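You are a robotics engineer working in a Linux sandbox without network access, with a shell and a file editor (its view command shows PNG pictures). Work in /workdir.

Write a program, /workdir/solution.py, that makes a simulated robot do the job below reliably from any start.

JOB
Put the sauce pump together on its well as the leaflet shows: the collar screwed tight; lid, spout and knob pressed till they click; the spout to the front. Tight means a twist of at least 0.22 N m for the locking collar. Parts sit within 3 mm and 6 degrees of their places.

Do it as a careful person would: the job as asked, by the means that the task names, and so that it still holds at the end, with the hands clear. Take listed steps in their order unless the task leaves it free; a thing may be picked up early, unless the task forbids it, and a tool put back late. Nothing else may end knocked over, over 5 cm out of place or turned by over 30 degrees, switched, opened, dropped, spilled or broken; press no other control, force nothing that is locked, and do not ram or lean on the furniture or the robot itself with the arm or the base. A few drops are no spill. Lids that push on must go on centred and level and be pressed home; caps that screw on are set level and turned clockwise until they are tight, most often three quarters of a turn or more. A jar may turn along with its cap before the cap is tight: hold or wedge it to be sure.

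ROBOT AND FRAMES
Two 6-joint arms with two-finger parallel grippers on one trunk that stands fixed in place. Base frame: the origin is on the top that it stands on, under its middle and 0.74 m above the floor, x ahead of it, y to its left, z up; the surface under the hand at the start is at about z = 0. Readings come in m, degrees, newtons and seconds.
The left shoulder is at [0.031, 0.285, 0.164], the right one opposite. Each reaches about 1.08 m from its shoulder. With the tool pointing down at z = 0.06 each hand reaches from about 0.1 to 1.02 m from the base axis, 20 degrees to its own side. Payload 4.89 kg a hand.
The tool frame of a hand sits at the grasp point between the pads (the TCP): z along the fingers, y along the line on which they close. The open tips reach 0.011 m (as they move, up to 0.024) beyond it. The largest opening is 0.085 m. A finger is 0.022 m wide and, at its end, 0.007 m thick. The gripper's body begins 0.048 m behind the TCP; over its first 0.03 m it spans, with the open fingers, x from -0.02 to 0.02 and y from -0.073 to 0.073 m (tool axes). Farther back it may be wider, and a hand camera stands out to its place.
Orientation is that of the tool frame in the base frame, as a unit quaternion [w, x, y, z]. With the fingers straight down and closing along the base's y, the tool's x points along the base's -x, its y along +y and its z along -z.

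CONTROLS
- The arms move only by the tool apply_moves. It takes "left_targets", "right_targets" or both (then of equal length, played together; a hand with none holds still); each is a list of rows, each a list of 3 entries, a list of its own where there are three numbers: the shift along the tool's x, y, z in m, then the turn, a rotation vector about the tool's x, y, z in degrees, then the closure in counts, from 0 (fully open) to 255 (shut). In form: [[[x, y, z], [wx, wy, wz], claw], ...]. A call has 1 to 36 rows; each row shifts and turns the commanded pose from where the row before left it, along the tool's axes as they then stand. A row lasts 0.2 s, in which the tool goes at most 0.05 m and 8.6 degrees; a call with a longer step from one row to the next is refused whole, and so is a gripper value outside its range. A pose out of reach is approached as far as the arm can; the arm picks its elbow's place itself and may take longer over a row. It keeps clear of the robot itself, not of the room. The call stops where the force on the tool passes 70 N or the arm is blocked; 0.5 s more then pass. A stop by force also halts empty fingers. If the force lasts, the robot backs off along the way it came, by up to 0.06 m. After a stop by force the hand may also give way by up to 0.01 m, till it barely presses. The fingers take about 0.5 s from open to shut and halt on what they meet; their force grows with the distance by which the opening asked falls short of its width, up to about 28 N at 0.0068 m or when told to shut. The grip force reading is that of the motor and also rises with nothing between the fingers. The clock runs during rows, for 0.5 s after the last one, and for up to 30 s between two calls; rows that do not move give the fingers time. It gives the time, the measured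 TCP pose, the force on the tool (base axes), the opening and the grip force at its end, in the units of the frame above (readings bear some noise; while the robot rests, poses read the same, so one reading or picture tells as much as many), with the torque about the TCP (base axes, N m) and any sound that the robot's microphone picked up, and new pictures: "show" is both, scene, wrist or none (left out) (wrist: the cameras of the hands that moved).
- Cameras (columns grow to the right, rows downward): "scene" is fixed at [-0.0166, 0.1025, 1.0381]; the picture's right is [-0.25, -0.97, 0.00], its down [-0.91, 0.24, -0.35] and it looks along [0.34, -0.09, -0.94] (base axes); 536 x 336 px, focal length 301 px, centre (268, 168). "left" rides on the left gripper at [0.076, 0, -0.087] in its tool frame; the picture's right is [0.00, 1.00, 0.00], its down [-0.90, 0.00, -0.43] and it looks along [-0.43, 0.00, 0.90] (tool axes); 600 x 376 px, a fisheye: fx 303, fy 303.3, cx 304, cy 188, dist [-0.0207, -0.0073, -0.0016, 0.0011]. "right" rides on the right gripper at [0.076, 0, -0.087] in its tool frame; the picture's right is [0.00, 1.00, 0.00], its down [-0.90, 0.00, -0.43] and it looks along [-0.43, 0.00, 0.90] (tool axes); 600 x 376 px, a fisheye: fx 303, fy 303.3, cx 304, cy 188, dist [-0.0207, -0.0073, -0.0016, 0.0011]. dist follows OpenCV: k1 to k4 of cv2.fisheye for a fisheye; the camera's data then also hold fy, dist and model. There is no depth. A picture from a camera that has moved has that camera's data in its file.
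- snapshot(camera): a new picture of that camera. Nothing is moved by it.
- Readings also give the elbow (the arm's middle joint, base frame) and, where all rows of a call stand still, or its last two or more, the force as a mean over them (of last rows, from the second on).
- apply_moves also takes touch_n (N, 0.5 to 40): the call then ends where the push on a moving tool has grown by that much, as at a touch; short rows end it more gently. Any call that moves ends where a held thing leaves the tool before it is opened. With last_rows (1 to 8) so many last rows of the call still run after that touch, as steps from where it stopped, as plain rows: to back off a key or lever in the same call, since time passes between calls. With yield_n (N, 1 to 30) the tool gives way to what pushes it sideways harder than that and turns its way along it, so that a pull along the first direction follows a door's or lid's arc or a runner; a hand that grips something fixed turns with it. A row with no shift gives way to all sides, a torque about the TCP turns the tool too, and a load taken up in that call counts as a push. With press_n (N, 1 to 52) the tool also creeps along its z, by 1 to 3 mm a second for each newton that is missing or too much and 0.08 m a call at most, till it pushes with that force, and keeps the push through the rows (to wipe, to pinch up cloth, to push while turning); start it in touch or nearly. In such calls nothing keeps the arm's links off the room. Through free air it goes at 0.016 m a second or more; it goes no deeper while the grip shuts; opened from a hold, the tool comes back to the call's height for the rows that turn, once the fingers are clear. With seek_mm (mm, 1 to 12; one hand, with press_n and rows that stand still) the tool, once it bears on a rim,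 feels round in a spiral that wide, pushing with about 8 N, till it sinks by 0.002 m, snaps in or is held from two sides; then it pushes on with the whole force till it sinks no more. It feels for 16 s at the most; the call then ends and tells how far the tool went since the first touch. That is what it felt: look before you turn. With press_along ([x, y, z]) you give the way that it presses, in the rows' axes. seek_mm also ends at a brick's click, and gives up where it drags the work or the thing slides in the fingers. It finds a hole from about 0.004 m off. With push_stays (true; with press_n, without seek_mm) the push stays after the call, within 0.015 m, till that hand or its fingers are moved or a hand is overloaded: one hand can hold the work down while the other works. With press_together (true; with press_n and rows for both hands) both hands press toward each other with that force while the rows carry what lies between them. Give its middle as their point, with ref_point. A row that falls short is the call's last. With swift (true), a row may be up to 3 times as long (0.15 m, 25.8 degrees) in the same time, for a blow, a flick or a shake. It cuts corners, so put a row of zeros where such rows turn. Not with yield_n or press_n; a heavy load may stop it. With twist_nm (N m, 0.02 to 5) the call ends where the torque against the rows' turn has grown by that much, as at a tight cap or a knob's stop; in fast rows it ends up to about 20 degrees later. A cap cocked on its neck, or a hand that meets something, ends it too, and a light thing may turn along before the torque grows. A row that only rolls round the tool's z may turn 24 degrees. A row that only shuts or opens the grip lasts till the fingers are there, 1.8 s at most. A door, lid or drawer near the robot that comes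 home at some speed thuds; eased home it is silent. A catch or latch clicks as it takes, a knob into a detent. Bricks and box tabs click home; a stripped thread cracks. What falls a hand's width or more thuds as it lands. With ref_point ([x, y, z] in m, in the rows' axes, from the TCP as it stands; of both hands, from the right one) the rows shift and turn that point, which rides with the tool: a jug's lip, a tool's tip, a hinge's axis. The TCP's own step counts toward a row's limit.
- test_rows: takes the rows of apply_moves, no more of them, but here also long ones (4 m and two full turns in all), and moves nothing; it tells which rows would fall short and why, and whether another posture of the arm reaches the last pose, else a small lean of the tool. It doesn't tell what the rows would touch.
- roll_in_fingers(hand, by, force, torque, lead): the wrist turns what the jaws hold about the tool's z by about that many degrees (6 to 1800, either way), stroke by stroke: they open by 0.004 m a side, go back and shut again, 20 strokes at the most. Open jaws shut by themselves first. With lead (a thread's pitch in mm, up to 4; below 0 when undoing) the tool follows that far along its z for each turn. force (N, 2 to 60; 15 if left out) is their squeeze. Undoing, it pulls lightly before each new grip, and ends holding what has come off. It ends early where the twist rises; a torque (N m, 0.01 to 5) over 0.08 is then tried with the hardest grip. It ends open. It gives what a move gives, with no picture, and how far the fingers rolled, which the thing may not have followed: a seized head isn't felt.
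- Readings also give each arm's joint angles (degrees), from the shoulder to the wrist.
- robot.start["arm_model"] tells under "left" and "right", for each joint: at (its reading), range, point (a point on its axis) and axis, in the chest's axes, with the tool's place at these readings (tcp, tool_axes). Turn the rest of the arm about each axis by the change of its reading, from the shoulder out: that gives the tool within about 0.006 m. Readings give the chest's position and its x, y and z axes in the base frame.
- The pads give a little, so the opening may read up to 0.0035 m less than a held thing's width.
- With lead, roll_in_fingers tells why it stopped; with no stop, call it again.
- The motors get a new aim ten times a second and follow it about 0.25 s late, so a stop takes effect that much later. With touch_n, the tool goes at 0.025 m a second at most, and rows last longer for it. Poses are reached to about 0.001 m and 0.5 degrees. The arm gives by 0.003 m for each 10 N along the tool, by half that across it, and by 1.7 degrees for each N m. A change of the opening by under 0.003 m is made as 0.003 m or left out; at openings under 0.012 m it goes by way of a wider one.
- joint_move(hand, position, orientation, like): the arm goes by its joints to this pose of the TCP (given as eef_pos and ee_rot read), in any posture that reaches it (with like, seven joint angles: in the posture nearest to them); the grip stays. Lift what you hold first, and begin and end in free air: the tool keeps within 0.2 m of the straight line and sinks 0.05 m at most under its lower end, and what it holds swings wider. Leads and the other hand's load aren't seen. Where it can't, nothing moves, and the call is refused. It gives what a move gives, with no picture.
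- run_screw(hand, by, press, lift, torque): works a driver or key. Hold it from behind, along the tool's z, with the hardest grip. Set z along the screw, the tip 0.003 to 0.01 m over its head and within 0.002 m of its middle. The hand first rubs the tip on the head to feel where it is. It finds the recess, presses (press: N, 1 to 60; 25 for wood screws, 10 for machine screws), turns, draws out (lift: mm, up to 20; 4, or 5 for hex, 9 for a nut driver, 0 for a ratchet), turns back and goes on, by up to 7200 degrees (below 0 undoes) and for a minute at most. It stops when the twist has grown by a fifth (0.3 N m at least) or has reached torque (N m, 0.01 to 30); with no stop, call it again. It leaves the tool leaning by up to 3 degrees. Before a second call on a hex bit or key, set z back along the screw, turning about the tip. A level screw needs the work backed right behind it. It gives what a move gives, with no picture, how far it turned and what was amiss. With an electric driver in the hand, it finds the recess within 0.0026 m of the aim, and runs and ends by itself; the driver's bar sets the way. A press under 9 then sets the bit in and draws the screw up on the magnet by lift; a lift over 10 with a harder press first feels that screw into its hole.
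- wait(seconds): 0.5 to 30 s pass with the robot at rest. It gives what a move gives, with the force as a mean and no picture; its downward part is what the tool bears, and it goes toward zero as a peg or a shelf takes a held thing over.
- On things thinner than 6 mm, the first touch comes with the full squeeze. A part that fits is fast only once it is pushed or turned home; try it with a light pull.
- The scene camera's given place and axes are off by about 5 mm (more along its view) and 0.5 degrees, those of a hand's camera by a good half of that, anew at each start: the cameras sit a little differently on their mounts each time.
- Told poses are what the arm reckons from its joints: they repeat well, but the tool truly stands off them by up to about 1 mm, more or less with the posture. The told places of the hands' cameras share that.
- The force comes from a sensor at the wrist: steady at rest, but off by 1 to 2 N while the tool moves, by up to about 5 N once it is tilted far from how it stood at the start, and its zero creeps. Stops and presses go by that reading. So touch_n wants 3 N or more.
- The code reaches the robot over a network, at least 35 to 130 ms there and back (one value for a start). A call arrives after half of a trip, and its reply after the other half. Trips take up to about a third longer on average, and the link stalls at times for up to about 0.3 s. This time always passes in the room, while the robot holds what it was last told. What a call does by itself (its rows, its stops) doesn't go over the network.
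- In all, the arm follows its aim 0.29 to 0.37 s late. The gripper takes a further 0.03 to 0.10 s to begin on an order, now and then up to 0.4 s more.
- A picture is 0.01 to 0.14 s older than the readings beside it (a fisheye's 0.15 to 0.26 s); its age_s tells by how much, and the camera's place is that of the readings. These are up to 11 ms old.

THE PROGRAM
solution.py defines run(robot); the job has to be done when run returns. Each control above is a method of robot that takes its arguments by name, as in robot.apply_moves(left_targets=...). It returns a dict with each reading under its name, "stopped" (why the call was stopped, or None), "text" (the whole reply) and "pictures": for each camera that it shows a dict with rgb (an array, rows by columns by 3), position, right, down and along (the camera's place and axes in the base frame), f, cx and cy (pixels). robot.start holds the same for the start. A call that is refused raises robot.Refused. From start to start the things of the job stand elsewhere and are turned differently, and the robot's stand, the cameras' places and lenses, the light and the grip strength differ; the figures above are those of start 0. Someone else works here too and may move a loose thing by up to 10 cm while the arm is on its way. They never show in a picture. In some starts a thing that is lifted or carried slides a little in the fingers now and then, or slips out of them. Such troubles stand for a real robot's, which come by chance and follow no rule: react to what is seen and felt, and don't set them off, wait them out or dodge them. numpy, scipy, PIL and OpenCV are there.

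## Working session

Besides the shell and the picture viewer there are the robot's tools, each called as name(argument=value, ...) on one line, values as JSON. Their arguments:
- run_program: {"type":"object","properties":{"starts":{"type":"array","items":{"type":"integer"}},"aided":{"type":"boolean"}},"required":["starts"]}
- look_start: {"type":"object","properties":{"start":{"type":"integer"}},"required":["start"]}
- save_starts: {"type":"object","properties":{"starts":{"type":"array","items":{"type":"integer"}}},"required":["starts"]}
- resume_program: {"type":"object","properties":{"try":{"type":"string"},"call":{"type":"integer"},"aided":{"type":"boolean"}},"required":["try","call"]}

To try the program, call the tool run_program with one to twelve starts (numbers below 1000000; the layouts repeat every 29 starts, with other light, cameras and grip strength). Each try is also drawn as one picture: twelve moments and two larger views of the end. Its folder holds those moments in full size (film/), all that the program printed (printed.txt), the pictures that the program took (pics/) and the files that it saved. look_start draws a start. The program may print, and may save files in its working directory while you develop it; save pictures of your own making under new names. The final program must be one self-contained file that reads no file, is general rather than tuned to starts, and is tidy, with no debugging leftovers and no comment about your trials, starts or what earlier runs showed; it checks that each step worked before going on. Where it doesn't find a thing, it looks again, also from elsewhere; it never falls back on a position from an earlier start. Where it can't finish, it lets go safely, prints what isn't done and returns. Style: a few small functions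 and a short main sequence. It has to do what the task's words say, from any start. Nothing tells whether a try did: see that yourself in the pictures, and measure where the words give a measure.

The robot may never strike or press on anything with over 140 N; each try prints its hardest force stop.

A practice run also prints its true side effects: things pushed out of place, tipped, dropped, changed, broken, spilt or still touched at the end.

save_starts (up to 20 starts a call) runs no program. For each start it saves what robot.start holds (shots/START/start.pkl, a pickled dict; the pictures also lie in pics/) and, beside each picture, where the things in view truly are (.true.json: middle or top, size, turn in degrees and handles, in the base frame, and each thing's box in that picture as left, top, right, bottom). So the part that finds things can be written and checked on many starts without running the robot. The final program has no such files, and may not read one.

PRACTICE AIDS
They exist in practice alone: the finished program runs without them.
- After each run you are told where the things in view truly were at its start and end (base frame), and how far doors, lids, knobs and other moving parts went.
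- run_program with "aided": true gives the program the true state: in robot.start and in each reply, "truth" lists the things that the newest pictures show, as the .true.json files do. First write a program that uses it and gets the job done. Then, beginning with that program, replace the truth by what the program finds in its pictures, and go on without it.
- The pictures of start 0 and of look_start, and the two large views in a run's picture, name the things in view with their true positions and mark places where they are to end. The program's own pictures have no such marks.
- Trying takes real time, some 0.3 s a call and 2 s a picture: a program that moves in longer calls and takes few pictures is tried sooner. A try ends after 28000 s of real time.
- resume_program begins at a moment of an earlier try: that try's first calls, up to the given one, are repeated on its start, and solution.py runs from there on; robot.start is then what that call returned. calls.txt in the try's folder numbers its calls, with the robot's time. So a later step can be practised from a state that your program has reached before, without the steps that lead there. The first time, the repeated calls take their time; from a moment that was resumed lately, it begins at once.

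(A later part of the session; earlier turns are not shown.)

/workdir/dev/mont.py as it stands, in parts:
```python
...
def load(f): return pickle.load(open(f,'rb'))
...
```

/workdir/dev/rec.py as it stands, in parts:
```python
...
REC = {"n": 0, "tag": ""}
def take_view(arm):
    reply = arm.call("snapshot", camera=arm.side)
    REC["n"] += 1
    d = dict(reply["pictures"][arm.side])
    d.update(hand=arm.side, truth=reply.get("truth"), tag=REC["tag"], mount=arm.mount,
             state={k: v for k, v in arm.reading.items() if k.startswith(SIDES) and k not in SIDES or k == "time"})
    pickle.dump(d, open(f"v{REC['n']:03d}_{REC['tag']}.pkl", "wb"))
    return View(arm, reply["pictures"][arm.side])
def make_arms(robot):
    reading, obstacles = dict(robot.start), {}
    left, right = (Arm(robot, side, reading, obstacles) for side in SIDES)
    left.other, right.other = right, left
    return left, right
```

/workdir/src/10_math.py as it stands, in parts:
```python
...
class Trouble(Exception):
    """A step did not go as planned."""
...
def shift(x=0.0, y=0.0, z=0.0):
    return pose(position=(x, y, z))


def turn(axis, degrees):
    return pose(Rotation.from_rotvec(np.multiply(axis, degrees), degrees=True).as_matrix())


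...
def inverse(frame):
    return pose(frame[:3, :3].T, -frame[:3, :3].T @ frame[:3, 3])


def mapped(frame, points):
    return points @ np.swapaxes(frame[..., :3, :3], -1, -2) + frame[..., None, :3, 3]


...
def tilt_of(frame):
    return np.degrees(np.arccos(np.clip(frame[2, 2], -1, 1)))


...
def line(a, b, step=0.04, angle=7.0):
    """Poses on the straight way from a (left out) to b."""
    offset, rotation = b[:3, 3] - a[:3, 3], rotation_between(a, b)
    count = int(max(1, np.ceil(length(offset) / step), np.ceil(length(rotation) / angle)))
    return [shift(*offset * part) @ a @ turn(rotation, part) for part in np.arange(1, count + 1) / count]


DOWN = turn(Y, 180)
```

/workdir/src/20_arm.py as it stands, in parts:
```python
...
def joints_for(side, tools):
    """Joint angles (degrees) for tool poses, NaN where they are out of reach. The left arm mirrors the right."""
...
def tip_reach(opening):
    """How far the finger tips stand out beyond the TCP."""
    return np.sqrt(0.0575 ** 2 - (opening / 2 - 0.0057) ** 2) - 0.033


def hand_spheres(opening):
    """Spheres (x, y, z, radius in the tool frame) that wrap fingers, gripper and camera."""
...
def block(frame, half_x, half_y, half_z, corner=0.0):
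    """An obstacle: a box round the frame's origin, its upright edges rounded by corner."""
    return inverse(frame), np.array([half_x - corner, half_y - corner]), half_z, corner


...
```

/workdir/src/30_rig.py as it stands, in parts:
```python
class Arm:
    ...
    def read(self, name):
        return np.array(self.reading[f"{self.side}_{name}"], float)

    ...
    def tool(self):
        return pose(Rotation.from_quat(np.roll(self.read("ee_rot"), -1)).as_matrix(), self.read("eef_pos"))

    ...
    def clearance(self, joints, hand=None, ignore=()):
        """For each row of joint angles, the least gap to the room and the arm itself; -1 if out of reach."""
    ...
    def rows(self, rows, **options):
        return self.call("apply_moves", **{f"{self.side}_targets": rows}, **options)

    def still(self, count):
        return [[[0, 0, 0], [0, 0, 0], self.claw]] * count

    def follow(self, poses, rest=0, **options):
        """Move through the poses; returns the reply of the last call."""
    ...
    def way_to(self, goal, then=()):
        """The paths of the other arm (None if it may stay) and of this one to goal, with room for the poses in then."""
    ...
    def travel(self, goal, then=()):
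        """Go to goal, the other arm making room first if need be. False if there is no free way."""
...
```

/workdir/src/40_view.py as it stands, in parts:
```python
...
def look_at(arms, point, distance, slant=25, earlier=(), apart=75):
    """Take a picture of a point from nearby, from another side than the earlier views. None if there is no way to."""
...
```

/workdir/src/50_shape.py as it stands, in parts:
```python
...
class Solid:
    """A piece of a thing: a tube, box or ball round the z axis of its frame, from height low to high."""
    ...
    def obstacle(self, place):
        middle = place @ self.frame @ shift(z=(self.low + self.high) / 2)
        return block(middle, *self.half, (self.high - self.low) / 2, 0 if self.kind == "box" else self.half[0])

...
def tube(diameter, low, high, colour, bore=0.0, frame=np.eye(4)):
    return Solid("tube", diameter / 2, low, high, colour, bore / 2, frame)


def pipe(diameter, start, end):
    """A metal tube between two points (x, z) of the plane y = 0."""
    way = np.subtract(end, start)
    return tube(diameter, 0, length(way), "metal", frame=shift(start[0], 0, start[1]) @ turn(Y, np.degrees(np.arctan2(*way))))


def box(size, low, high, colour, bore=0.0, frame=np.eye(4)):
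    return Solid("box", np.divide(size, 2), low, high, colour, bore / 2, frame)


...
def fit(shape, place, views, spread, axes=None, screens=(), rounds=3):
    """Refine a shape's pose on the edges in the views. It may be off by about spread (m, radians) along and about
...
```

```bash
cd /workdir && cat src/50_shape.py dev/off.py dev/rec.py dev/collect1.py dev/collect2.py dev/build.py dev/fake.py
```

```text
# ---------------------------------------------------------------- shapes, and how they show in a picture

class Solid:
    """A piece of a thing: a tube, box or ball round the z axis of its frame, from height low to high."""

    def __init__(self, kind, half, low, high, colour, bore=0.0, frame=np.eye(4)):
        self.kind, self.half, self.low, self.high = kind, np.broadcast_to(half, 2), low, high
        self.colour, self.bore, self.frame = colour, bore, frame

    def obstacle(self, place):
        middle = place @ self.frame @ shift(z=(self.low + self.high) / 2)
        return block(middle, *self.half, (self.high - self.low) / 2, 0 if self.kind == "box" else self.half[0])

    def hit(self, eye, rays, shrink=0.0):
        """Where unit rays enter (inf if they miss), the normals there, and which of them go into the bore."""
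        eye, rays = mapped(inverse(self.frame), eye[None])[0], rays @ self.frame[:3, :3] + 1e-12
        middle, half = (self.low + self.high) / 2 * Z, np.r_[self.half, (self.high - self.low) / 2] - shrink
        eye = eye - middle
        enter, leave = -eye / rays - half / np.abs(rays), -eye / rays + half / np.abs(rays)
        normals = -np.sign(rays) * np.eye(3)[enter.argmax(-1)]
        if self.kind != "box":
            flat = np.array([1, 1, self.kind == "ball"])
            a, b, c = dot(rays * flat, rays), rays @ (eye * flat), eye @ (eye * flat) - half[0] ** 2
            root = np.sqrt(np.maximum(b * b - a * c, 0))
            enter[:, :2], leave[:, :2] = ((-b - root) / a)[:, None], ((-b + root) / a)[:, None]
            curved = unit((eye + enter[:, :1] * rays) * flat)
            normals = np.where(enter[:, :1] >= enter[:, 2:], curved, -np.sign(rays) * Z)
        enter, leave = enter.max(-1), leave.min(-1)
        across = (eye + enter[:, None] * rays)[:, :2]
        inside = (np.abs(across).max(-1) if self.kind == "box" else length(across)) < self.bore
        return np.where((enter < leave) & (enter > 0), enter, np.inf), normals @ self.frame[:3, :3].T, inside

    def outline(self, eye, spacing):
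        """Points on the edges and on the silhouette as seen from eye, with their tangents."""
        eye = mapped(inverse(self.frame), eye[None])[0]
        radius, circles, lines = self.half[0], [], []
        if self.kind == "ball":
            across = unit(np.cross(eye - radius * Z, (1, 0.1, 0.01)))
            circles.append((radius * Z, radius, across, unit(np.cross(eye - radius * Z, across))))
        elif self.kind == "tube":
            circles += [(height * Z, r, X, Y) for height in (self.low, self.high) for r in (radius, self.bore) if r]
            bearing, spread = np.arctan2(eye[1], eye[0]), np.arccos(min(1, radius / max(length(eye[:2]), 1e-9)))
            feet = [radius * (np.cos(a) * X + np.sin(a) * Y) for a in (bearing - spread, bearing + spread) if spread > 0.6]
            lines += [(foot + self.low * Z, foot + self.high * Z) for foot in feet]
        else:
            square = np.array([(1, 1, 0), (-1, 1, 0), (-1, -1, 0), (1, -1, 0)])
            outer = square * np.r_[self.half, 0]
            loops = [outer + self.low * Z, outer + self.high * Z] + [square * self.bore + self.high * Z] * int(self.bore > 0)
            lines += [(loop[i - 1], loop[i]) for loop in loops for i in range(4)] + list(zip(loops[0], loops[1]))
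        points, tangents = [], []
        for centre, r, u, v in circles:
            angles = np.linspace(0, 2 * np.pi, max(8, int(2 * np.pi * r / spacing)), endpoint=False)[:, None]
            points.append(centre + r * (np.cos(angles) * u + np.sin(angles) * v))
            tangents.append(np.cos(angles) * v - np.sin(angles) * u)
        for a, b in lines:
            points.append(np.linspace(a, b, 2 + int(length(b - a) / spacing))[1:-1])
            tangents.append(np.tile(unit(b - a), (len(points[-1]), 1)))
        return mapped(self.frame, np.vstack(points)), np.vstack(tangents) @ self.frame[:3, :3].T


def cast(shape, place, eye, rays, shrink=0.0):
    """For each ray the depth of the shape, its normal there, and the index of the solid (-1 in a bore)."""
    hits = [solid.hit(mapped(inverse(place), eye[None])[0], rays @ place[:3, :3], shrink) for solid in shape]
    depths, normals, inside = (np.array(part) for part in zip(*hits))
    first = depths.argmin(0), np.arange(len(rays))
    return depths[first], normals[first] @ place[:3, :3].T, np.where(inside[first], -1, first[0])


def tube(diameter, low, high, colour, bore=0.0, frame=np.eye(4)):
    return Solid("tube", diameter / 2, low, high, colour, bore / 2, frame)


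def pipe(diameter, start, end):
    """A metal tube between two points (x, z) of the plane y = 0."""
    way = np.subtract(end, start)
    return tube(diameter, 0, length(way), "metal", frame=shift(start[0], 0, start[1]) @ turn(Y, np.degrees(np.arctan2(*way))))


def box(size, low, high, colour, bore=0.0, frame=np.eye(4)):
    return Solid("box", np.divide(size, 2), low, high, colour, bore / 2, frame)


def sample(image, spots):
    """The image's values at fractional pixel places; zero outside it."""
    flat = spots.reshape(-1, spots.shape[-2], 2).astype(np.float32)
    return cv2.remap(image, flat, None, cv2.INTER_LINEAR).reshape(spots.shape[:-1] + image.shape[2:])


class Edges:
    """The visible outline of a shape in one view, and the picture's edge strength across it."""

    OFFSETS = np.arange(-16, 16.1, 0.5)

    def __init__(self, shape, place, view, screens=()):
        eye = view.camera[:3, 3]
        local_eye = mapped(inverse(place), eye[None])[0]
        spacing = max(3 * length(local_eye) / view.picture["f"], max(solid.half.max() for solid in shape) / 30)
        points, tangents = (np.vstack(part) for part in zip(*(solid.outline(local_eye, spacing) for solid in shape)))
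        world = mapped(place, points)
        spots, rays = view.project(world), unit(world - eye)
        shown = sample(view.free, spots[None])[0] > 0.99
        for screen, where in [(shape, place), *screens]:
            shown &= cast(screen, where, eye, rays, 0.0002)[0] > length(world - eye)
        along = view.project(mapped(place, points + 1e-4 * tangents)) - spots
        shown &= length(along) * length(world - eye) > 0.25e-4 * view.picture["f"]
        self.view, self.points, self.spots = view, points[shown], spots[shown]
        self.normals = unit(along[shown]) @ np.array([[0, 1], [-1, 0]])
        self.strength = np.zeros((0, len(self.OFFSETS)))
        if shown.any():
            probes = self.spots[:, None] + self.OFFSETS[:, None] * self.normals[:, None]
            across, down = (sample(slope, probes) for slope in view.slopes)
            steep = length(across * self.normals[:, None, None, 0] + down * self.normals[:, None, None, 1])
            total = np.sqrt(dot(across, across) + dot(down, down)) + 1e-6
            self.strength = (steep / total) ** 4 * steep / (steep + 0.05)

    def displaced(self, place):
        """How far across itself each outline point lies in the picture if the shape is at place."""
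        return dot(self.view.project(mapped(place, self.points)) - self.spots, self.normals)


def strength_at(strength, offsets):
    index = np.clip((offsets - Edges.OFFSETS[0]) * 2, 0, len(Edges.OFFSETS) - 1.001)
    low, rows = index.astype(int), np.arange(len(strength))
    return strength[rows, low] * (1 + low - index) + strength[rows, low + 1] * (index - low)


def nearest_edges(strength, offsets, reach=1.5):
    """The offsets of the strongest edges within reach of the given ones, and their strengths."""
    inner = strength[:, 1:-1]
    peaks = (inner >= strength[:, :-2]) & (inner > strength[:, 2:]) & (np.abs(Edges.OFFSETS[1:-1] - offsets[:, None]) <= reach)
    best, rows = (inner * peaks).argmax(-1), np.arange(len(strength))
    before, top, after = (strength[rows, best + i] for i in range(3))
    return Edges.OFFSETS[best + 1] + 0.25 * (after - before) / np.maximum(2 * top - before - after, 1e-6), top * peaks[rows, best]


def best_step(strength, jacobian, prior, search):
    """The step (in units of its spread) that lays outlines best on edges: a random search, then least squares."""
    rng, step = np.random.default_rng(0), np.zeros(len(prior))
    spread = np.linalg.cholesky(np.linalg.inv(jacobian.T @ jacobian / len(jacobian) / 6 ** 2 + np.eye(len(prior))))
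    for scale in search:
        trials = step + np.vstack([0 * step, scale * rng.normal(size=(400, len(prior))) @ spread.T])
        merit = strength_at(strength, trials @ jacobian.T).sum(-1) - 0.5 * dot(trials + prior, trials + prior)
        step = trials[merit.argmax()]
    for _ in range(5):
        edges, weights = nearest_edges(strength, jacobian @ step)
        weights = weights / (1 + ((edges - jacobian @ step) / 0.6) ** 2)
        step = np.linalg.solve(jacobian.T * weights @ jacobian + np.eye(len(prior)), jacobian.T @ (weights * edges) - prior)
    return step


def fit(shape, place, views, spread, axes=None, screens=(), rounds=3):
    """Refine a shape's pose on the edges in the views. It may be off by about spread (m, radians) along and about
    axes (those of the base if left out). Returns the pose and the mean edge strength on its outline."""
    pivot = pose(position=place[:3, 3]) if axes is None else axes
    spread, total = np.asarray(spread, float), np.zeros(6)

    def moved(step):
        return pivot @ nudge(step * spread) @ inverse(pivot) @ place

    for search in ((1, 1, 0.6, 0.3, 0.15), (0.5, 0.3, 0.15), (0.15,), ())[:rounds]:
        edges = [Edges(shape, moved(total), view, screens) for view in views]
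        strength = np.vstack([edge.strength for edge in edges])
        if len(strength) < 10:
            return place, 0.0
        jacobian = np.column_stack([np.concatenate([edge.displaced(moved(total + 0.01 * unit_step)) for edge in edges]) / 0.01
                                    for unit_step in np.eye(6)])
        step = best_step(strength, jacobian, total, search)
        total = total + step
    return moved(total), float(strength_at(strength, jacobian @ step).mean())


def calibrate(shape, place, views):
    """Find how the camera really sits on its hand from views of one upright thing. Returns that thing's pose."""
    arm, start = views[0].arm, views[0].arm.mount
    spread, total = np.array([0.003] * 3 + [0.006] * 3 + [0.004, 0.004, 0.0005, 0.02]), np.zeros(10)

    def apply(step):
        arm.mount = start @ nudge((step * spread)[:6])
        return place @ nudge(np.insert((step * spread)[6:], 3, (0, 0)))

    targets = []
    for view in views:
        found = fit(shape, place, [view], (0.004, 0.004, 0.004, 0.006, 0.006, 0.01))[0]
        targets.append(Edges(shape, found, view))
    for attempt in range(4):
        if attempt > 1:
            targets = [Edges(shape, apply(total), view) for view in views]
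        edges, weights = nearest_edges(np.vstack([edge.strength for edge in targets]),
                                       np.zeros(sum(len(edge.points) for edge in targets)))
        now, *others = (np.concatenate([edge.displaced(apply(step)) for edge in targets])
                        for step in [total, *(total + 0.01 * np.eye(10))])
        jacobian = (np.array(others) - now).T / 0.01
        weights = weights / (1 + ((edges - (now if attempt else 0)) / 0.6) ** 2)
        total = total + np.linalg.solve(jacobian.T * weights @ jacobian + np.eye(10), jacobian.T @ (weights * (edges - now)) - total)
    return apply(total)
# offline helpers: exec the sources, load recorded views
import sys,glob,pickle,time,json
sys.path.insert(0,'/workdir/dev')
from mont import *
for _f in sorted(glob.glob('/workdir/src/[0-9]*.py')): exec(compile(open(_f).read(),_f,'exec'))
np.set_printoptions(precision=4, suppress=True, linewidth=170)
def load_views(files,use_mount=False):
    reading,ob={}, {}
    L,R=(Arm(None,s,reading,ob) for s in SIDES); L.other,R.other=R,L
    A={'left':L,'right':R}; out=[]
    for f in files:
        d=load(f); reading.update(d['state'])
        if use_mount: A[d['hand']].mount=d['mount']
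        v=View(A[d['hand']],d); v.name=f.split('/')[-1][:-4]; v.state=d['state']; v.tool=A[d['hand']].tool; out.append(v)
    return out
def draw(view,items,centre=None,half=60,sc=4,dots=True):
    im=view.picture['rgb'][:,:,::-1]
    if centre is None: x0,y0,sc=0,0,sc; crop=im
    else:
        c=view.project(np.array(centre)[None])[0]; x0,y0=int(c[0]-half),int(c[1]-half)
        crop=cv2.getRectSubPix(np.ascontiguousarray(im),(2*half,2*half),(x0+half-.5,y0+half-.5))
    out=cv2.resize(crop,None,fx=sc,fy=sc,interpolation=cv2.INTER_CUBIC)
    for shape,T in items:
        for p in Edges(shape,T,view).spots:
            q=(p-(x0,y0)+.5)*sc-.5
            if sc>1.5: cv2.circle(out,(int(q[0]*16),int(q[1]*16)),14,(0,255,0),-1,cv2.LINE_AA,4)
            elif 0<=q[1]<out.shape[0]-1 and 0<=q[0]<out.shape[1]-1: out[int(q[1]+.5),int(q[0]+.5)]=(0,255,0)
    return label(out,view.name)
def save(ims,cols,f='a'): cv2.imwrite(f'/workdir/tmp/{f}.png',grid(ims,cols))
def start_truth(s):
    T={}
    for k in (s%29,s%29+29):
        for f in glob.glob(f'/workdir/shots/{k}/pics/*.true.json'):
            for o in json.load(open(f))['things']: T[o['name'].split()[-1]]=o
    return T


import pickle, time
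np.set_printoptions(precision=4, suppress=True, linewidth=160)
_take_view = take_view
REC = {"n": 0, "tag": ""}
def take_view(arm):
    reply = arm.call("snapshot", camera=arm.side)
    REC["n"] += 1
    d = dict(reply["pictures"][arm.side])
    d.update(hand=arm.side, truth=reply.get("truth"), tag=REC["tag"], mount=arm.mount,
             state={k: v for k, v in arm.reading.items() if k.startswith(SIDES) and k not in SIDES or k == "time"})
    pickle.dump(d, open(f"v{REC['n']:03d}_{REC['tag']}.pkl", "wb"))
    return View(arm, reply["pictures"][arm.side])
def make_arms(robot):
    reading, obstacles = dict(robot.start), {}
    left, right = (Arm(robot, side, reading, obstacles) for side in SIDES)
    left.other, right.other = right, left
    return left, right

import json, glob, os
def run(robot):
    arms = make_arms(robot)
    ob = arms[0].obstacles
    s = int(os.getcwd().split('start')[-1].split('_')[0])
    T = {}
    for k in (s % 29, s % 29 + 29):
        for f in glob.glob(f'/workdir/shots/{k}/pics/*.true.json'):
            for o in json.load(open(f))['things']: T[o['name'].split()[-1]] = o
    ob["leaflet"] = [block(shift(0.6, 0, 0.13), 0.16, 0.65, 0.14)]
    ob["low"] = [block(shift(0.3, 0, 0.0), 0.3, 0.8, 0.08)]
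    need = np.ones(len(TABLE_CELLS))
    t0 = time.process_time()
    REC["tag"] = "first"
    for arm in arms:
        near = length(TABLE_CELLS[:, :2] - (SHOULDER * MIRROR[arm.side][:3])[:2]) < 0.27
        for _ in range(2):
            w = need * np.where(near, 1, 0.05); before = w.copy()
            look_where_needed([arm], TABLE_CELLS, w, keep_swing=True)
            need *= w / before
    ob["plunger"] = [block(shift(*T['plunger']['centre']), 0.012, 0.012, 0.055, 0.012)]
    REC["tag"] = "survey"
    for i in range(7):
        look_where_needed(arms, TABLE_CELLS, need)
        print(i, (need > 0.9).sum(), (need > 0.3).sum(), round(time.process_time() - t0, 1), end='; ')

import json, glob, os
def run(robot):
    arms = make_arms(robot)
    ob = arms[0].obstacles
    s = int(os.getcwd().split('start')[-1].split('_')[0])
    T = {}
    for k in (s % 29, s % 29 + 29):
        for f in glob.glob(f'/workdir/shots/{k}/pics/*.true.json'):
            for o in json.load(open(f))['things']: T[o['name'].split()[-1]] = o
    L = T.pop('leaflet'); T.pop('board', 0)
    ob["leaflet"] = [block(shift(*L['centre']) @ turn(Z, L['yaw'] + 90) @ turn(Y, 36), 0.01, 0.22, 0.17), block(shift(*L['centre']) @ shift(0.06, 0, -0.03), 0.06, 0.22, 0.11)]
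    W = np.array([0.303, 0.1 if s == 2+29 and 0 else 0.0, 0.095])
    ob["well"] = [block(shift(W[0], W[1], 0.048), 0.07, 0.07, 0.05)]
    for n, o in T.items():
        ob[n] = [block(shift(*o['centre']), *(np.array([max(o['size'][:2])] * 2 + [o['size'][2]]) / 2), max(o['size'][:2]) / 2)]
    for arm in arms:
        REC["tag"] = "well"; vs = []
        for d, sl in ((0.22, 15), (0.2, 15), (0.2, 15), (0.26, 40), (0.26, 40)):
            vs.append(look_at([arm], W, d, sl, vs[-2:], 90))
    for n in ('lid', 'head', 'knob', 'ball', 'ring', 'collar', 'spring', 'barrel', 'plunger'):
        REC["tag"] = n; vs = []
        d = 0.2 if n in ('barrel', 'plunger', 'lid') else 0.16
        for sl in (15, 40, 62):
            v = look_at(arms, np.array(T[n]['centre']), d, sl, vs, 90)
            if v: vs.append(v)
            else: print('none', n, sl)
import sys,glob
# build.py [extra files...] : joins the numbered sources (and extras) into solution.py
files=sorted(glob.glob('/workdir/src/[0-9]*.py'))+sys.argv[1:]
open('/workdir/solution.py','w').write(''.join(open(f).read() for f in files))
import pickle,sys,os,runpy,numpy as np
from scipy.spatial.transform import Rotation
class Fake:
    class Refused(Exception): pass
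    def __init__(s,start,G):
        s.G=G; s.start=pickle.load(open(f'/workdir/shots/{start}/start.pkl','rb')); s.st=dict(s.start); s.calls=0
        s.T={h:G['pose'](Rotation.from_quat(np.roll(s.st[h+'_ee_rot'],-1)).as_matrix(),s.st[h+'_eef_pos']) for h in('left','right')}
    def rep(s):
        for h,T in s.T.items():
            s.st[h+'_eef_pos']=T[:3,3].tolist(); s.st[h+'_ee_rot']=np.roll(Rotation.from_matrix(T[:3,:3]).as_quat(),1).tolist()
            q=s.G['joints_for'](h,T)
            assert not np.isnan(q).any()
            s.st[h+'_joint angles']=np.insert(q,2,0).tolist()
        s.calls+=1
        return dict(s.st)
    def apply_moves(s,left_targets=(),right_targets=(),**k):
        for h,rows in(('left',left_targets),('right',right_targets)):
            assert len(rows)<=36
            for d,w,c in rows:
                assert np.linalg.norm(d)<=.05 and (np.linalg.norm(w)<=8.6 or abs(w[0])+abs(w[1])==0)
                s.T[h]=s.T[h]@s.G['shift'](*d)@s.G['turn'](np.array(w),1); s.st['time']+=.2
                s.st[h+'_opening']=.085*(1-c/255)
        s.st['time']+=.5
        return s.rep()
    def snapshot(s,camera):
        r=s.rep(); p=dict(s.start['pictures'][camera]); C=s.T[camera]@s.G['CAMERA']
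        p.update(position=C[:3,3],right=C[:3,0],down=C[:3,1],along=C[:3,2]); r['pictures']={camera:p}; return r
if __name__=='__main__':
    for st in sys.argv[1:]:
        d=f'/workdir/tmp/fake_start{st}'; os.makedirs(d,exist_ok=True); os.chdir(d)
        G={}; exec(compile(open('/workdir/solution.py').read(),'/workdir/solution.py','exec'),G)
        r=Fake(int(st),G); G['run'](r); print('start',st,'time',round(r.st['time']),'calls',r.calls)
```

View /workdir/start0/pics/000_scene.png

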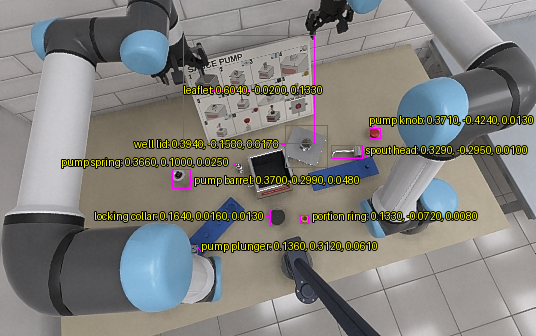

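```bash
cd /workdir && ls runs/008_start0 runs/007_start0 && cat dev/mont.py dev/t6.py dev/t5.py && python3 -c "
import json
d=json.load(open('shots/0/pics/000_scene.true.json'))
for o in d['things']: print(o)
"
```

```text
runs/007_start0:
calls.txt
film
film.png
pics
printed.txt
solution.py
v001_first.pkl
v002_first.pkl
v003_first.pkl
v004_first.pkl
v005_survey.pkl
v006_survey.pkl
v007_survey.pkl
v008_survey.pkl
v009_survey.pkl
v010_survey.pkl

runs/008_start0:
calls.txt
film
film.png
pics
printed.txt
solution.py
v001_well.pkl
v002_well.pkl
v003_well.pkl
v004_well.pkl
v005_well.pkl
v006_well.pkl
v007_well.pkl
v008_well.pkl
v009_well.pkl
v010_well.pkl
v011_lid.pkl
v012_lid.pkl
v013_lid.pkl
v014_head.pkl
v015_head.pkl
v016_head.pkl
v017_knob.pkl
v018_knob.pkl
v019_knob.pkl
v020_ball.pkl
v021_ball.pkl
v022_ball.pkl
v023_ring.pkl
v024_ring.pkl
v025_ring.pkl
v026_collar.pkl
v027_collar.pkl
v028_collar.pkl
v029_spring.pkl
v030_spring.pkl
v031_spring.pkl
v032_barrel.pkl
v033_barrel.pkl
v034_barrel.pkl
v035_plunger.pkl
v036_plunger.pkl
v037_plunger.pkl
import sys,pickle,cv2,numpy as np
def load(f): return pickle.load(open(f,'rb'))
def grid(ims,cols):
    h=max(i.shape[0] for i in ims); w=max(i.shape[1] for i in ims)
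    ims=[cv2.copyMakeBorder(i,0,h-i.shape[0],0,w-i.shape[1],cv2.BORDER_CONSTANT) for i in ims]
    while len(ims)%cols: ims.append(np.zeros_like(ims[0]))
    return np.vstack([np.hstack(ims[i:i+cols]) for i in range(0,len(ims),cols)])
def label(im,t):
    im=np.ascontiguousarray(im); cv2.putText(im,t,(3,14),cv2.FONT_HERSHEY_SIMPLEX,0.5,(0,255,255),1); return im
if __name__=='__main__':
    cols=int(sys.argv[1]); sc=float(sys.argv[2]); x0,y0,x1,y1=map(int,sys.argv[3].split(','))
    ims=[label(cv2.resize(load(f)['rgb'][y0:y1,x0:x1,::-1],None,fx=sc,fy=sc,interpolation=cv2.INTER_CUBIC if sc>1 else cv2.INTER_AREA),f.split('/')[-1][:-4]) for f in sys.argv[4:]]
    cv2.imwrite('/workdir/tmp/a.png',grid(ims,cols))
exec(open('/workdir/dev/off.py').read()); exec(open('/workdir/dev/dims.py').read())
V=load_views(sorted(glob.glob('runs/008_start0/*.pkl'))); M=load('tmp/mount0.pkl')
for v in V: v.arm.mount=M[v.arm.side]
ims=[]
vs=[v for v in V if v.name.endswith('head')]
mk=lambda d,h,p,t,e,z0,x1,z1,x2,z2:[tube(d,0,h,'m',.0135),tube(p,h,t,'m'),pipe(e,(0.012,z0),(x1,z1)),pipe(e,(x1,z1),(x2,z2))]
dims=dict(d=.028,h=.035,p=.007,t=.043,e=.009,z0=.026,x1=.083,z1=.021,x2=.096,z2=.004)
T=shift(.329,-.295,.01)@turn(Z,76)@turn(Y,6)@turn(X,90)@shift(-.0425,0,-.0215)
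for i in range(2): T=fit(mk(**dims),T,vs,(.003,.003,.001,.03,.03,.04))[0]
sh,T=fit_dims(mk,dims,T,vs,sd=.002); print(T)
ims+=[draw(v,[(sh,T)],(.329,-.295,.01),125,2.4) for v in vs]
def ortho(v,T,hx,hy,z):
    g=np.dstack(np.meshgrid(np.arange(-hx,hx,.0005),-np.arange(-hy,hy,.0005))); g=np.dstack([g,0*g[...,0]+z])
    return cv2.remap(v.picture['rgb'][:,:,::-1].copy(),v.project(mapped(T,g.reshape(-1,3))).reshape(*g.shape[:2],2).astype(np.float32),None,cv2.INTER_CUBIC)
W=load_views(sorted(glob.glob('runs/007_start0/v00[12]*.pkl')))
for v in W: v.arm.mount=M['left']
A=shift(.184,.236,0)@turn(Z,-58); B=shift(.253,-.26,0)@turn(Z,-90)
mkA=lambda x1,d1,b1,h1,x2,d2,b2,h2,x3,d3,h3,x4,d4,h4:[box((.24,.07),0,.008,'b'),tube(d1,.008,h1,'b',b1,shift(x1)),tube(d2,.008,h2,'b',b2,shift(x2)),tube(d3,.008,h3,'b',0,shift(x3)),tube(d4,.008,h4,'b',0,shift(x4))]
va=W+[v for v in V if v.name.endswith('plunger')]+[V[9]]
sa,A=fit_dims(mkA,dict(x1=.085,d1=.042,b1=.035,h1=.02,x2=.022,d2=.018,b2=.01,h2=.014,x3=-.035,d3=.014,h3=.024,x4=-.09,d4=.031,h4=.016),A,va,(1,1,0,0,0,1),sd=.003)
mkB=lambda x1,d1,h1,x2,d2,h2:[box((.25,.07),0,.008,'b'),tube(d1,.008,h1,'b',0,shift(x1)),tube(d2,.008,h2,'b',0,shift(x2))]
vb=[v for v in V if v.name.endswith(('head','lid','ball','knob'))]
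sb,B=fit_dims(mkB,dict(x1=-.025,d1=.012,h1=.018,x2=.095,d2=.012,h2=.022),B,vb,(1,1,0,0,0,1),sd=.003)
best=max(vb,key=lambda v:len(Edges(sb[1:],B,v).points))
ims+=[draw(W[0],[(sa,A)],A[:3,3],110,600/220),draw(best,[(sb,B)],B[:3,3],150,2),draw(vs[0],[(sb,B)],B[:3,3]+(0,-.05,0),150,2)]
save(ims,3)
exec(open('/workdir/dev/off.py').read()); exec(open('/workdir/dev/dims.py').read())
V=load_views(sorted(glob.glob('runs/008_start0/*well.pkl')))
mk=lambda b,h,f,a=.13:[box(a,f,h,'metal',b),box(a,0,f,'dark')]
for h in (.09,.095,.1,.105):
  for b in (.110,):
    dims=dict(b=b,h=h,f=.005); well=mk(**dims); T=shift(.308,0,0); r=[]
    for vs in (V[:5],V[5:]):
        vs[0].arm.mount=np.eye(4)
        Tw=calibrate(well,T,vs); m=vs[0].arm.mount; print(h,b,Tw[:3,3]*1000,round(yaw_of(Tw),2),m[:3,3]*1000,rotation_between(np.eye(4),m),np.mean([Edges(well,Tw,v).strength[:,32].mean() for v in vs]).round(3))
    if h==.1:
        well,Tw=fit_dims(mk,dims,Tw,V,(1,1,1,0,0,1),True)
        for a in {v.arm for v in V}: print(a.side,a.mount[:3,3]*1000,rotation_between(np.eye(4),a.mount))
        pickle.dump({v.arm.side:v.arm.mount for v in V},open('tmp/mount0.pkl','wb'))
        save([draw(v,[(well,Tw)],Tw[:3,3]+(0,0,.07),130,3) for v in (V[3],V[9])],2)
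{'name': 'pump barrel', 'centre': [0.37, 0.299, 0.048], 'size': [0.041, 0.041, 0.095], 'yaw': 31.0, 'tilt': 0, 'foot_top_z': [0.0, 0.095], 'box': [172, 169, 190, 188]}
{'name': 'pump spring', 'centre': [0.366, 0.1, 0.025], 'size': [0.022, 0.022, 0.05], 'yaw': -179.0, 'tilt': 0, 'foot_top_z': [0.0, 0.05], 'box': [235, 163, 243, 173]}
{'name': 'pump plunger', 'centre': [0.136, 0.312, 0.061], 'size': [0.024, 0.024, 0.105], 'yaw': -58.0, 'tilt': 0, 'foot_top_z': [0.008, 0.113], 'box': [191, 245, 197, 253]}
{'name': 'portion ring', 'centre': [0.133, -0.072, 0.008], 'size': [0.025, 0.025, 0.015], 'yaw': -16.0, 'tilt': 0, 'foot_top_z': [0.0, 0.015], 'box': [300, 215, 308, 223]}
{'name': 'well lid', 'centre': [0.394, -0.158, 0.017], 'size': [0.13, 0.13, 0.033], 'yaw': 53.0, 'tilt': 0, 'foot_top_z': [0.0, 0.033], 'box': [285, 125, 327, 167]}
{'name': 'locking collar', 'centre': [0.164, 0.016, 0.013], 'size': [0.051, 0.051, 0.025], 'yaw': -168.0, 'tilt': 0, 'foot_top_z': [0.0, 0.025], 'box': [270, 209, 285, 225]}
{'name': 'spout head', 'centre': [0.329, -0.295, 0.01], 'size': [0.028, 0.113, 0.043], 'yaw': 76.0, 'tilt': 90, 'foot_top_z': [-0.01, 0.029], 'box': [331, 145, 362, 158]}
{'name': 'pump knob', 'centre': [0.371, -0.424, 0.013], 'size': [0.038, 0.038, 0.026], 'yaw': 164.0, 'tilt': 0, 'foot_top_z': [0.0, 0.026], 'box': [369, 128, 380, 138]}
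{'name': 'leaflet', 'centre': [0.604, -0.02, 0.133], 'size': [0.42, 0.193, 0.265], 'yaw': -88.0, 'tilt': 0, 'foot_top_z': [0.0, 0.265], 'box': [183, 35, 314, 143]}
```

```bash
cd /workdir && python3 dev/mont.py 3 0.9 0,0,600,376 runs/008_start0/v00{1,4}*.pkl runs/008_start0/v0{12,15,18,27,30,33,36}*.pkl
```

```text
(no output)
```

View /workdir/tmp/a.png

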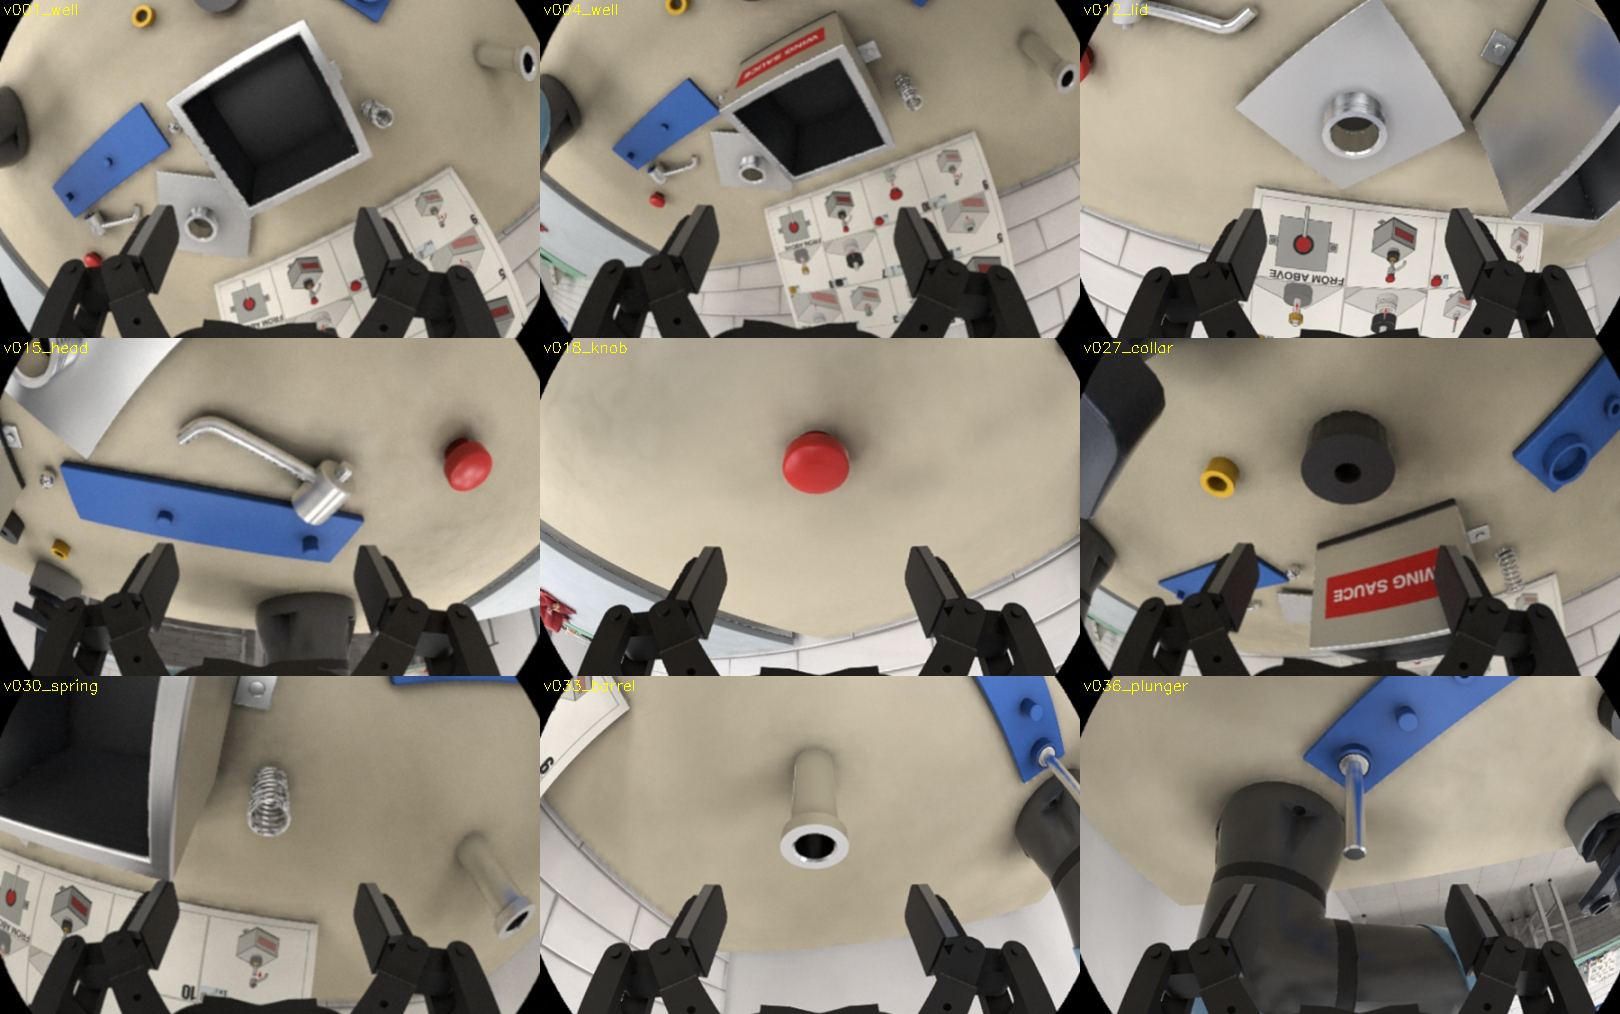

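```bash
cd /workdir && cat > src/60_parts.py <<'EOF'


# ---------------------------------------------------------------- the things of the job (origin: middle of the foot)

SHAPES = {
    "well": [box(0.13, 0.008, 0.098, "metal", 0.1105), box(0.13, 0, 0.008, "dark")],
    "lid": [tube(0.044, 0.011, 0.033, "metal", 0.034), box(0.13, 0.0085, 0.011, "metal"), box(0.108, 0, 0.0085, "metal")],
    "barrel": [tube(0.042, 0.085, 0.095, "metal", 0.027), tube(0.0315, 0, 0.085, "metal")],
    "ball": [Solid("ball", 0.008, 0, 0.016, "metal")],
    "spring": [tube(0.022, 0, 0.05, "metal", 0.018)],
    "plunger": [tube(0.013, 0.011, 0.105, "metal"), tube(0.0245, 0, 0.011, "white")],
    "collar": [tube(0.052, 0, 0.025, "dark", 0.0145)],
    "ring": [tube(0.026, 0, 0.015, "yellow", 0.014)],
    "spout": [tube(0.028, 0, 0.034, "metal"), tube(0.009, 0.034, 0.043, "metal"),
              pipe(0.0085, (0.012, 0.0245), (0.084, 0.0243)), pipe(0.0085, (0.084, 0.0243), (0.097, 0.0056))],
    "knob": [tube(0.0375, 0.013, 0.0235, "red"), tube(0.024, 0, 0.013, "red")],
}
EOF
cat > dev/exp_lib.py <<'EOF'

import json, glob, os
FLOOR = dict(lid=0.013, barrel=0.083, ball=0.002, spring=0.032, plunger=0.085, collar=0.004, ring=0.002, spout=-0.002, knob=0.008)
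def start_truth():
    s = int(os.getcwd().split('start')[-1].split('_')[0]); T = {}
    for k in (s % 29, s % 29 + 29):
        for f in glob.glob(f'/workdir/shots/{k}/pics/*.true.json'):
            for o in json.load(open(f))['things']: T[o['name'].split()[-1].replace('head', 'spout')] = o
    return T
def width_of(name): return 2 * SHAPES[name][0].half[0]
def counts(opening): return int(np.clip(255 * (1 - opening / 0.0853), 0, 255))
def set_claw(arm, claw):
    arm.claw = claw
    return arm.rows(arm.still(2))
def grip_pose(name, tilt, depth, floor=None):
    t = np.radians(tilt)
    h = (FLOOR[name] if floor is None else floor) + depth * np.cos(t) + 0.011 * abs(np.sin(t))
    return shift(z=h) @ turn(Y, tilt) @ DOWN @ shift(z=depth - tip_reach(width_of(name)))
def put_in(arms, name, place):
    arms[0].obstacles[name] = [s.obstacle(place) for s in SHAPES[name]]
def room(arm, tools, openings, ignore=()):
    q = joints_for(arm.side, tools)
    return np.min([arm.clearance(q, hand_spheres(o), ignore) for o in openings], 0), q
def plan(arms, name, place, target, tilts=(0, -15, 15, -30, 30, -45, 45), yaws=range(0, 360, 15), put_yaws=range(0, 360, 15), depth=0.008):
    w = width_of(name)
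    for tilt in tilts:
        g = grip_pose(name, tilt, depth); options = []
        for arm in arms:
            picks = np.array([place @ turn(Z, y) @ g for y in yaws])
            r, q = room(arm, picks, (w + 0.016, w + 0.002))
            r = np.minimum(r, room(arm, picks @ shift(z=-0.05), (w + 0.016,))[0])
            r = np.minimum(r, room(arm, shift(z=0.05) @ picks, (w + 0.002,), (name,))[0])
            for y, p, ri, qi in zip(yaws, picks, r, q):
                if ri < 0.0005: continue
                py = [y + k * 90 for k in range(4)] if name == 'lid' else put_yaws
                puts = np.array([target @ turn(Z, k) @ g for k in py])
                r2, q2 = room(arm, puts, (w + 0.002,), (name, 'stack'))
                r2 = np.minimum(r2, room(arm, shift(z=0.1) @ puts, (w + 0.002,), (name, 'stack'))[0])
                for pp, rj, qj in zip(puts, r2, q2):
                    if rj > 0.0005: options.append((np.abs((qi - qj) / 100).sum() + np.abs((qi - arm.joints) / 200).sum() + abs(qi[5]) / 200 + abs(qj[5]) / 200 - 100 * min(ri, rj, 0.01), arm, p, pp))
        for _, arm, p, pp in sorted(options, key=lambda o: o[0])[:6]:
            if arm.way_to(p @ shift(z=-0.05), [p]) is not None:
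                print('plan', name, arm.side, tilt)
                return arm, p, pp, g
    raise Trouble('no plan ' + name)
def load_spheres(name, held):
    out = []
    for s in SHAPES[name]:
        if s.kind == 'box':
            pts = [(x, y, s.low + 0.005, 0.01) for x in np.linspace(-1, 1, 5) * (s.half[0] - .005) for y in np.linspace(-1, 1, 5) * (s.half[1] - .005)]
        else:
            pts = [(0, 0, z, s.half[0]) for z in np.linspace(s.low + min(s.half[0], (s.high - s.low) / 2), s.high - min(s.half[0], (s.high - s.low) / 2), 1 + int((s.high - s.low) / s.half[0]))]
        pts = np.array(pts); out.append(np.c_[mapped(held @ s.frame, pts[:, :3]), pts[:, 3]])
    return np.vstack(out)
def say(tag, arm, reply):
    extra = [l for l in reply['text'].split('\n') if not l.split(':')[0].strip().startswith(('left_', 'right_', 'time', 'chest')) and l.strip()]
    print(tag, 'tcp', arm.tool[:3, 3], 'F', arm.read('force').round(1), 'T', arm.read('torque').round(2), 'open', arm.opening, '|', ' / '.join(extra)[:300])
def snap(arm, tag):
    REC['tag'] = tag
    return take_view(arm)
def refine(arms, name, place, distance=0.17):
    vs = []; REC['tag'] = name
    for sl in (15, 40):
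        v = look_at(arms, mapped(place, np.array([[0, 0, SHAPES[name][0].high * .7]]))[0], distance, sl, vs, 90)
        if v: vs.append(v)
    lying = tilt_of(place) > 10
    new, sc = fit(SHAPES[name], place, vs, (.002, .002, .0005, .03 * lying + 1e-4, .03 * lying + 1e-4, .03))
    print('refine', name, (new - place)[:3, 3] * 1000, round(sc, 2))
    return new
def pick(arms, name, place, target, **k):
    arm, p, pp, g = plan(arms, name, place, target, **k)
    w = width_of(name)
    set_claw(arm, counts(w + 0.016)); print('claw', arm.claw, arm.opening)
    arm.travel(p @ shift(z=-0.05), [p])
    say('down', arm, arm.follow(line(arm.tool, p, 0.012), rest=2))
    say('grip', arm, set_claw(arm, 255))
    del arm.obstacles[name]
    say('lift', arm, arm.follow(line(arm.tool, shift(z=0.06) @ arm.tool, 0.015), rest=3))
    arm.load = load_spheres(name, inverse(p) @ place)
    snap(arm, name + '_held')
    return arm, pp
def lower(arm, by, touch=4, step=0.003):
    r = arm.follow(line(arm.tool, shift(z=-by) @ arm.tool, step), touch_n=touch)
    say('lower', arm, r); return r
def press(arm, force, rows=8, **k):
    r = arm.rows(arm.still(rows), press_n=force, press_along=(-arm.tool[2, :3]).tolist(), **k)
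    say(f'press{force}', arm, r); return r
def release(arm, name, up=0.08):
    say('open', arm, set_claw(arm, counts(width_of(name) + 0.014))); arm.load = np.empty((0, 4))
    arm.follow(line(arm.tool, shift(z=up) @ arm.tool, 0.015), rest=2)
def setup(robot, done=()):
    arms = make_arms(robot); ob = arms[0].obstacles
    T = start_truth(); L = T['leaflet']
    ob["leaflet"] = [block(shift(*L['centre']) @ turn(Z, L['yaw'] + 90) @ turn(Y, 36), 0.01, 0.22, 0.17), block(shift(*L['centre']) @ shift(0.06, 0, -0.03), 0.06, 0.22, 0.11)]
    P = {n: shift(*o['centre'][:2], o['foot_top_z'][0]) @ turn(Z, o['yaw']) for n, o in T.items() if n in SHAPES}
    P['spout'] = shift(*T['spout']['centre']) @ turn(Z, T['spout']['yaw']) @ turn(Y, 6) @ turn(X, 90) @ shift(-.0425, 0, -.0215)
    P['well'] = shift(0.308, 0, 0)
    for n, p in P.items():
        if n not in done: put_in(arms, n, p)
    ob['boards'] = [block(shift(.184, .236, 0.004) @ turn(Z, -58), .12, .035, .004), block(shift(.253, -.26, 0.004) @ turn(Z, -90), .125, .035, .004),
                    block(shift(.253, -.35, 0.011), .0064, .0064, .011, .0064)]
    M = pickle.load(open('/workdir/tmp/mount0.pkl', 'rb'))
    for a in arms: a.mount = M[a.side]
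    return arms, P
def watch(arms, point, tag, slant=60, d=0.17):
    REC['tag'] = tag
    return look_at(arms, np.array(point), d, slant)
EOF
cat > dev/e1.py <<'EOF'
def run(robot):
    arms, P = setup(robot); W = P['well']; ob = arms[0].obstacles
    # lid
    P['lid'] = refine(arms, 'lid', P['lid'], 0.2); put_in(arms, 'lid', P['lid'])
    target = W @ shift(z=0.0895)
    arm, pp = pick(arms, 'lid', P['lid'], target)
    arm.travel(shift(z=0.025) @ pp, [pp]); print('seat z', pp[2, 3])
    snap(arm, 'lid_over')
    lower(arm, 0.035); press(arm, 10); press(arm, 20); press(arm, 35)
    release(arm, 'lid'); put_in(arms, 'lid', target)
    watch(arms, (0.308, 0, 0.11), 'lid_on', 70, 0.2)
    # barrel
    P['barrel'] = refine(arms, 'barrel', P['barrel'], 0.2); put_in(arms, 'barrel', P['barrel'])
    target = W @ shift(z=0.0895 + 0.033 - 0.085)
    ob['stack'] = ob.pop('lid')
    arm, pp = pick(arms, 'barrel', P['barrel'], target)
    arm.travel(shift(z=0.1) @ pp, [pp]); print('seat z', pp[2, 3])
    snap(arm, 'barrel_over')
    lower(arm, 0.11)
    release(arm, 'barrel'); put_in(arms, 'barrel', target)
    watch(arms, (0.308, 0, 0.12), 'barrel_in', 70, 0.17)
EOF
python3 dev/build.py dev/rec.py dev/exp_lib.py dev/e1.py && sed -i "s/        s.calls+=1/        s.calls+=1; s.st['text']=''/" dev/fake.py && time python3 dev/fake.py 0 | cut -c1-150
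```

```text
refine lid [0.2203 1.266  0.1174] 0.07
plan lid right 0
claw 75 0.06
down tcp [ 0.3942 -0.1567  0.0353] F [0. 0. 0.] T [0. 0. 0.] open 0.06 | 
grip tcp [ 0.3942 -0.1567  0.0353] F [0. 0. 0.] T [0. 0. 0.] open 0.0 | 
lift tcp [ 0.3942 -0.1567  0.0953] F [0. 0. 0.] T [0. 0. 0.] open 0.0 | 
seat z 0.12464127310826256
lower tcp [0.308  0.     0.1146] F [0. 0. 0.] T [0. 0. 0.] open 0.0 | 
press10 tcp [0.308  0.     0.1146] F [0. 0. 0.] T [0. 0. 0.] open 0.0 | 
press20 tcp [0.308  0.     0.1146] F [0. 0. 0.] T [0. 0. 0.] open 0.0 | 
press35 tcp [0.308  0.     0.1146] F [0. 0. 0.] T [0. 0. 0.] open 0.0 | 
open tcp [0.308  0.     0.1146] F [0. 0. 0.] T [0. 0. 0.] open 0.058 | 
refine barrel [-3.1531 -4.2504  0.0283] 0.08
plan barrel left 0
claw 81 0.058
down tcp [0.3668 0.2947 0.1055] F [0. 0. 0.] T [0. 0. 0.] open 0.058 | 
grip tcp [0.3668 0.2947 0.1055] F [0. 0. 0.] T [0. 0. 0.] open 0.0 | 
lift tcp [0.3668 0.2947 0.1655] F [0. 0. 0.] T [0. 0. 0.] open 0.0 | 
seat z 0.14292706919908357
lower tcp [ 0.308  -0.      0.1329] F [0. 0. 0.] T [0. 0. 0.] open 0.0 | 
open tcp [ 0.308  -0.      0.1329] F [0. 0. 0.] T [0. 0. 0.] open 0.056 | 
start 0 time 68 calls 37
real	0m6.087s
user	0m6.498s
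sys	0m0.782s
```

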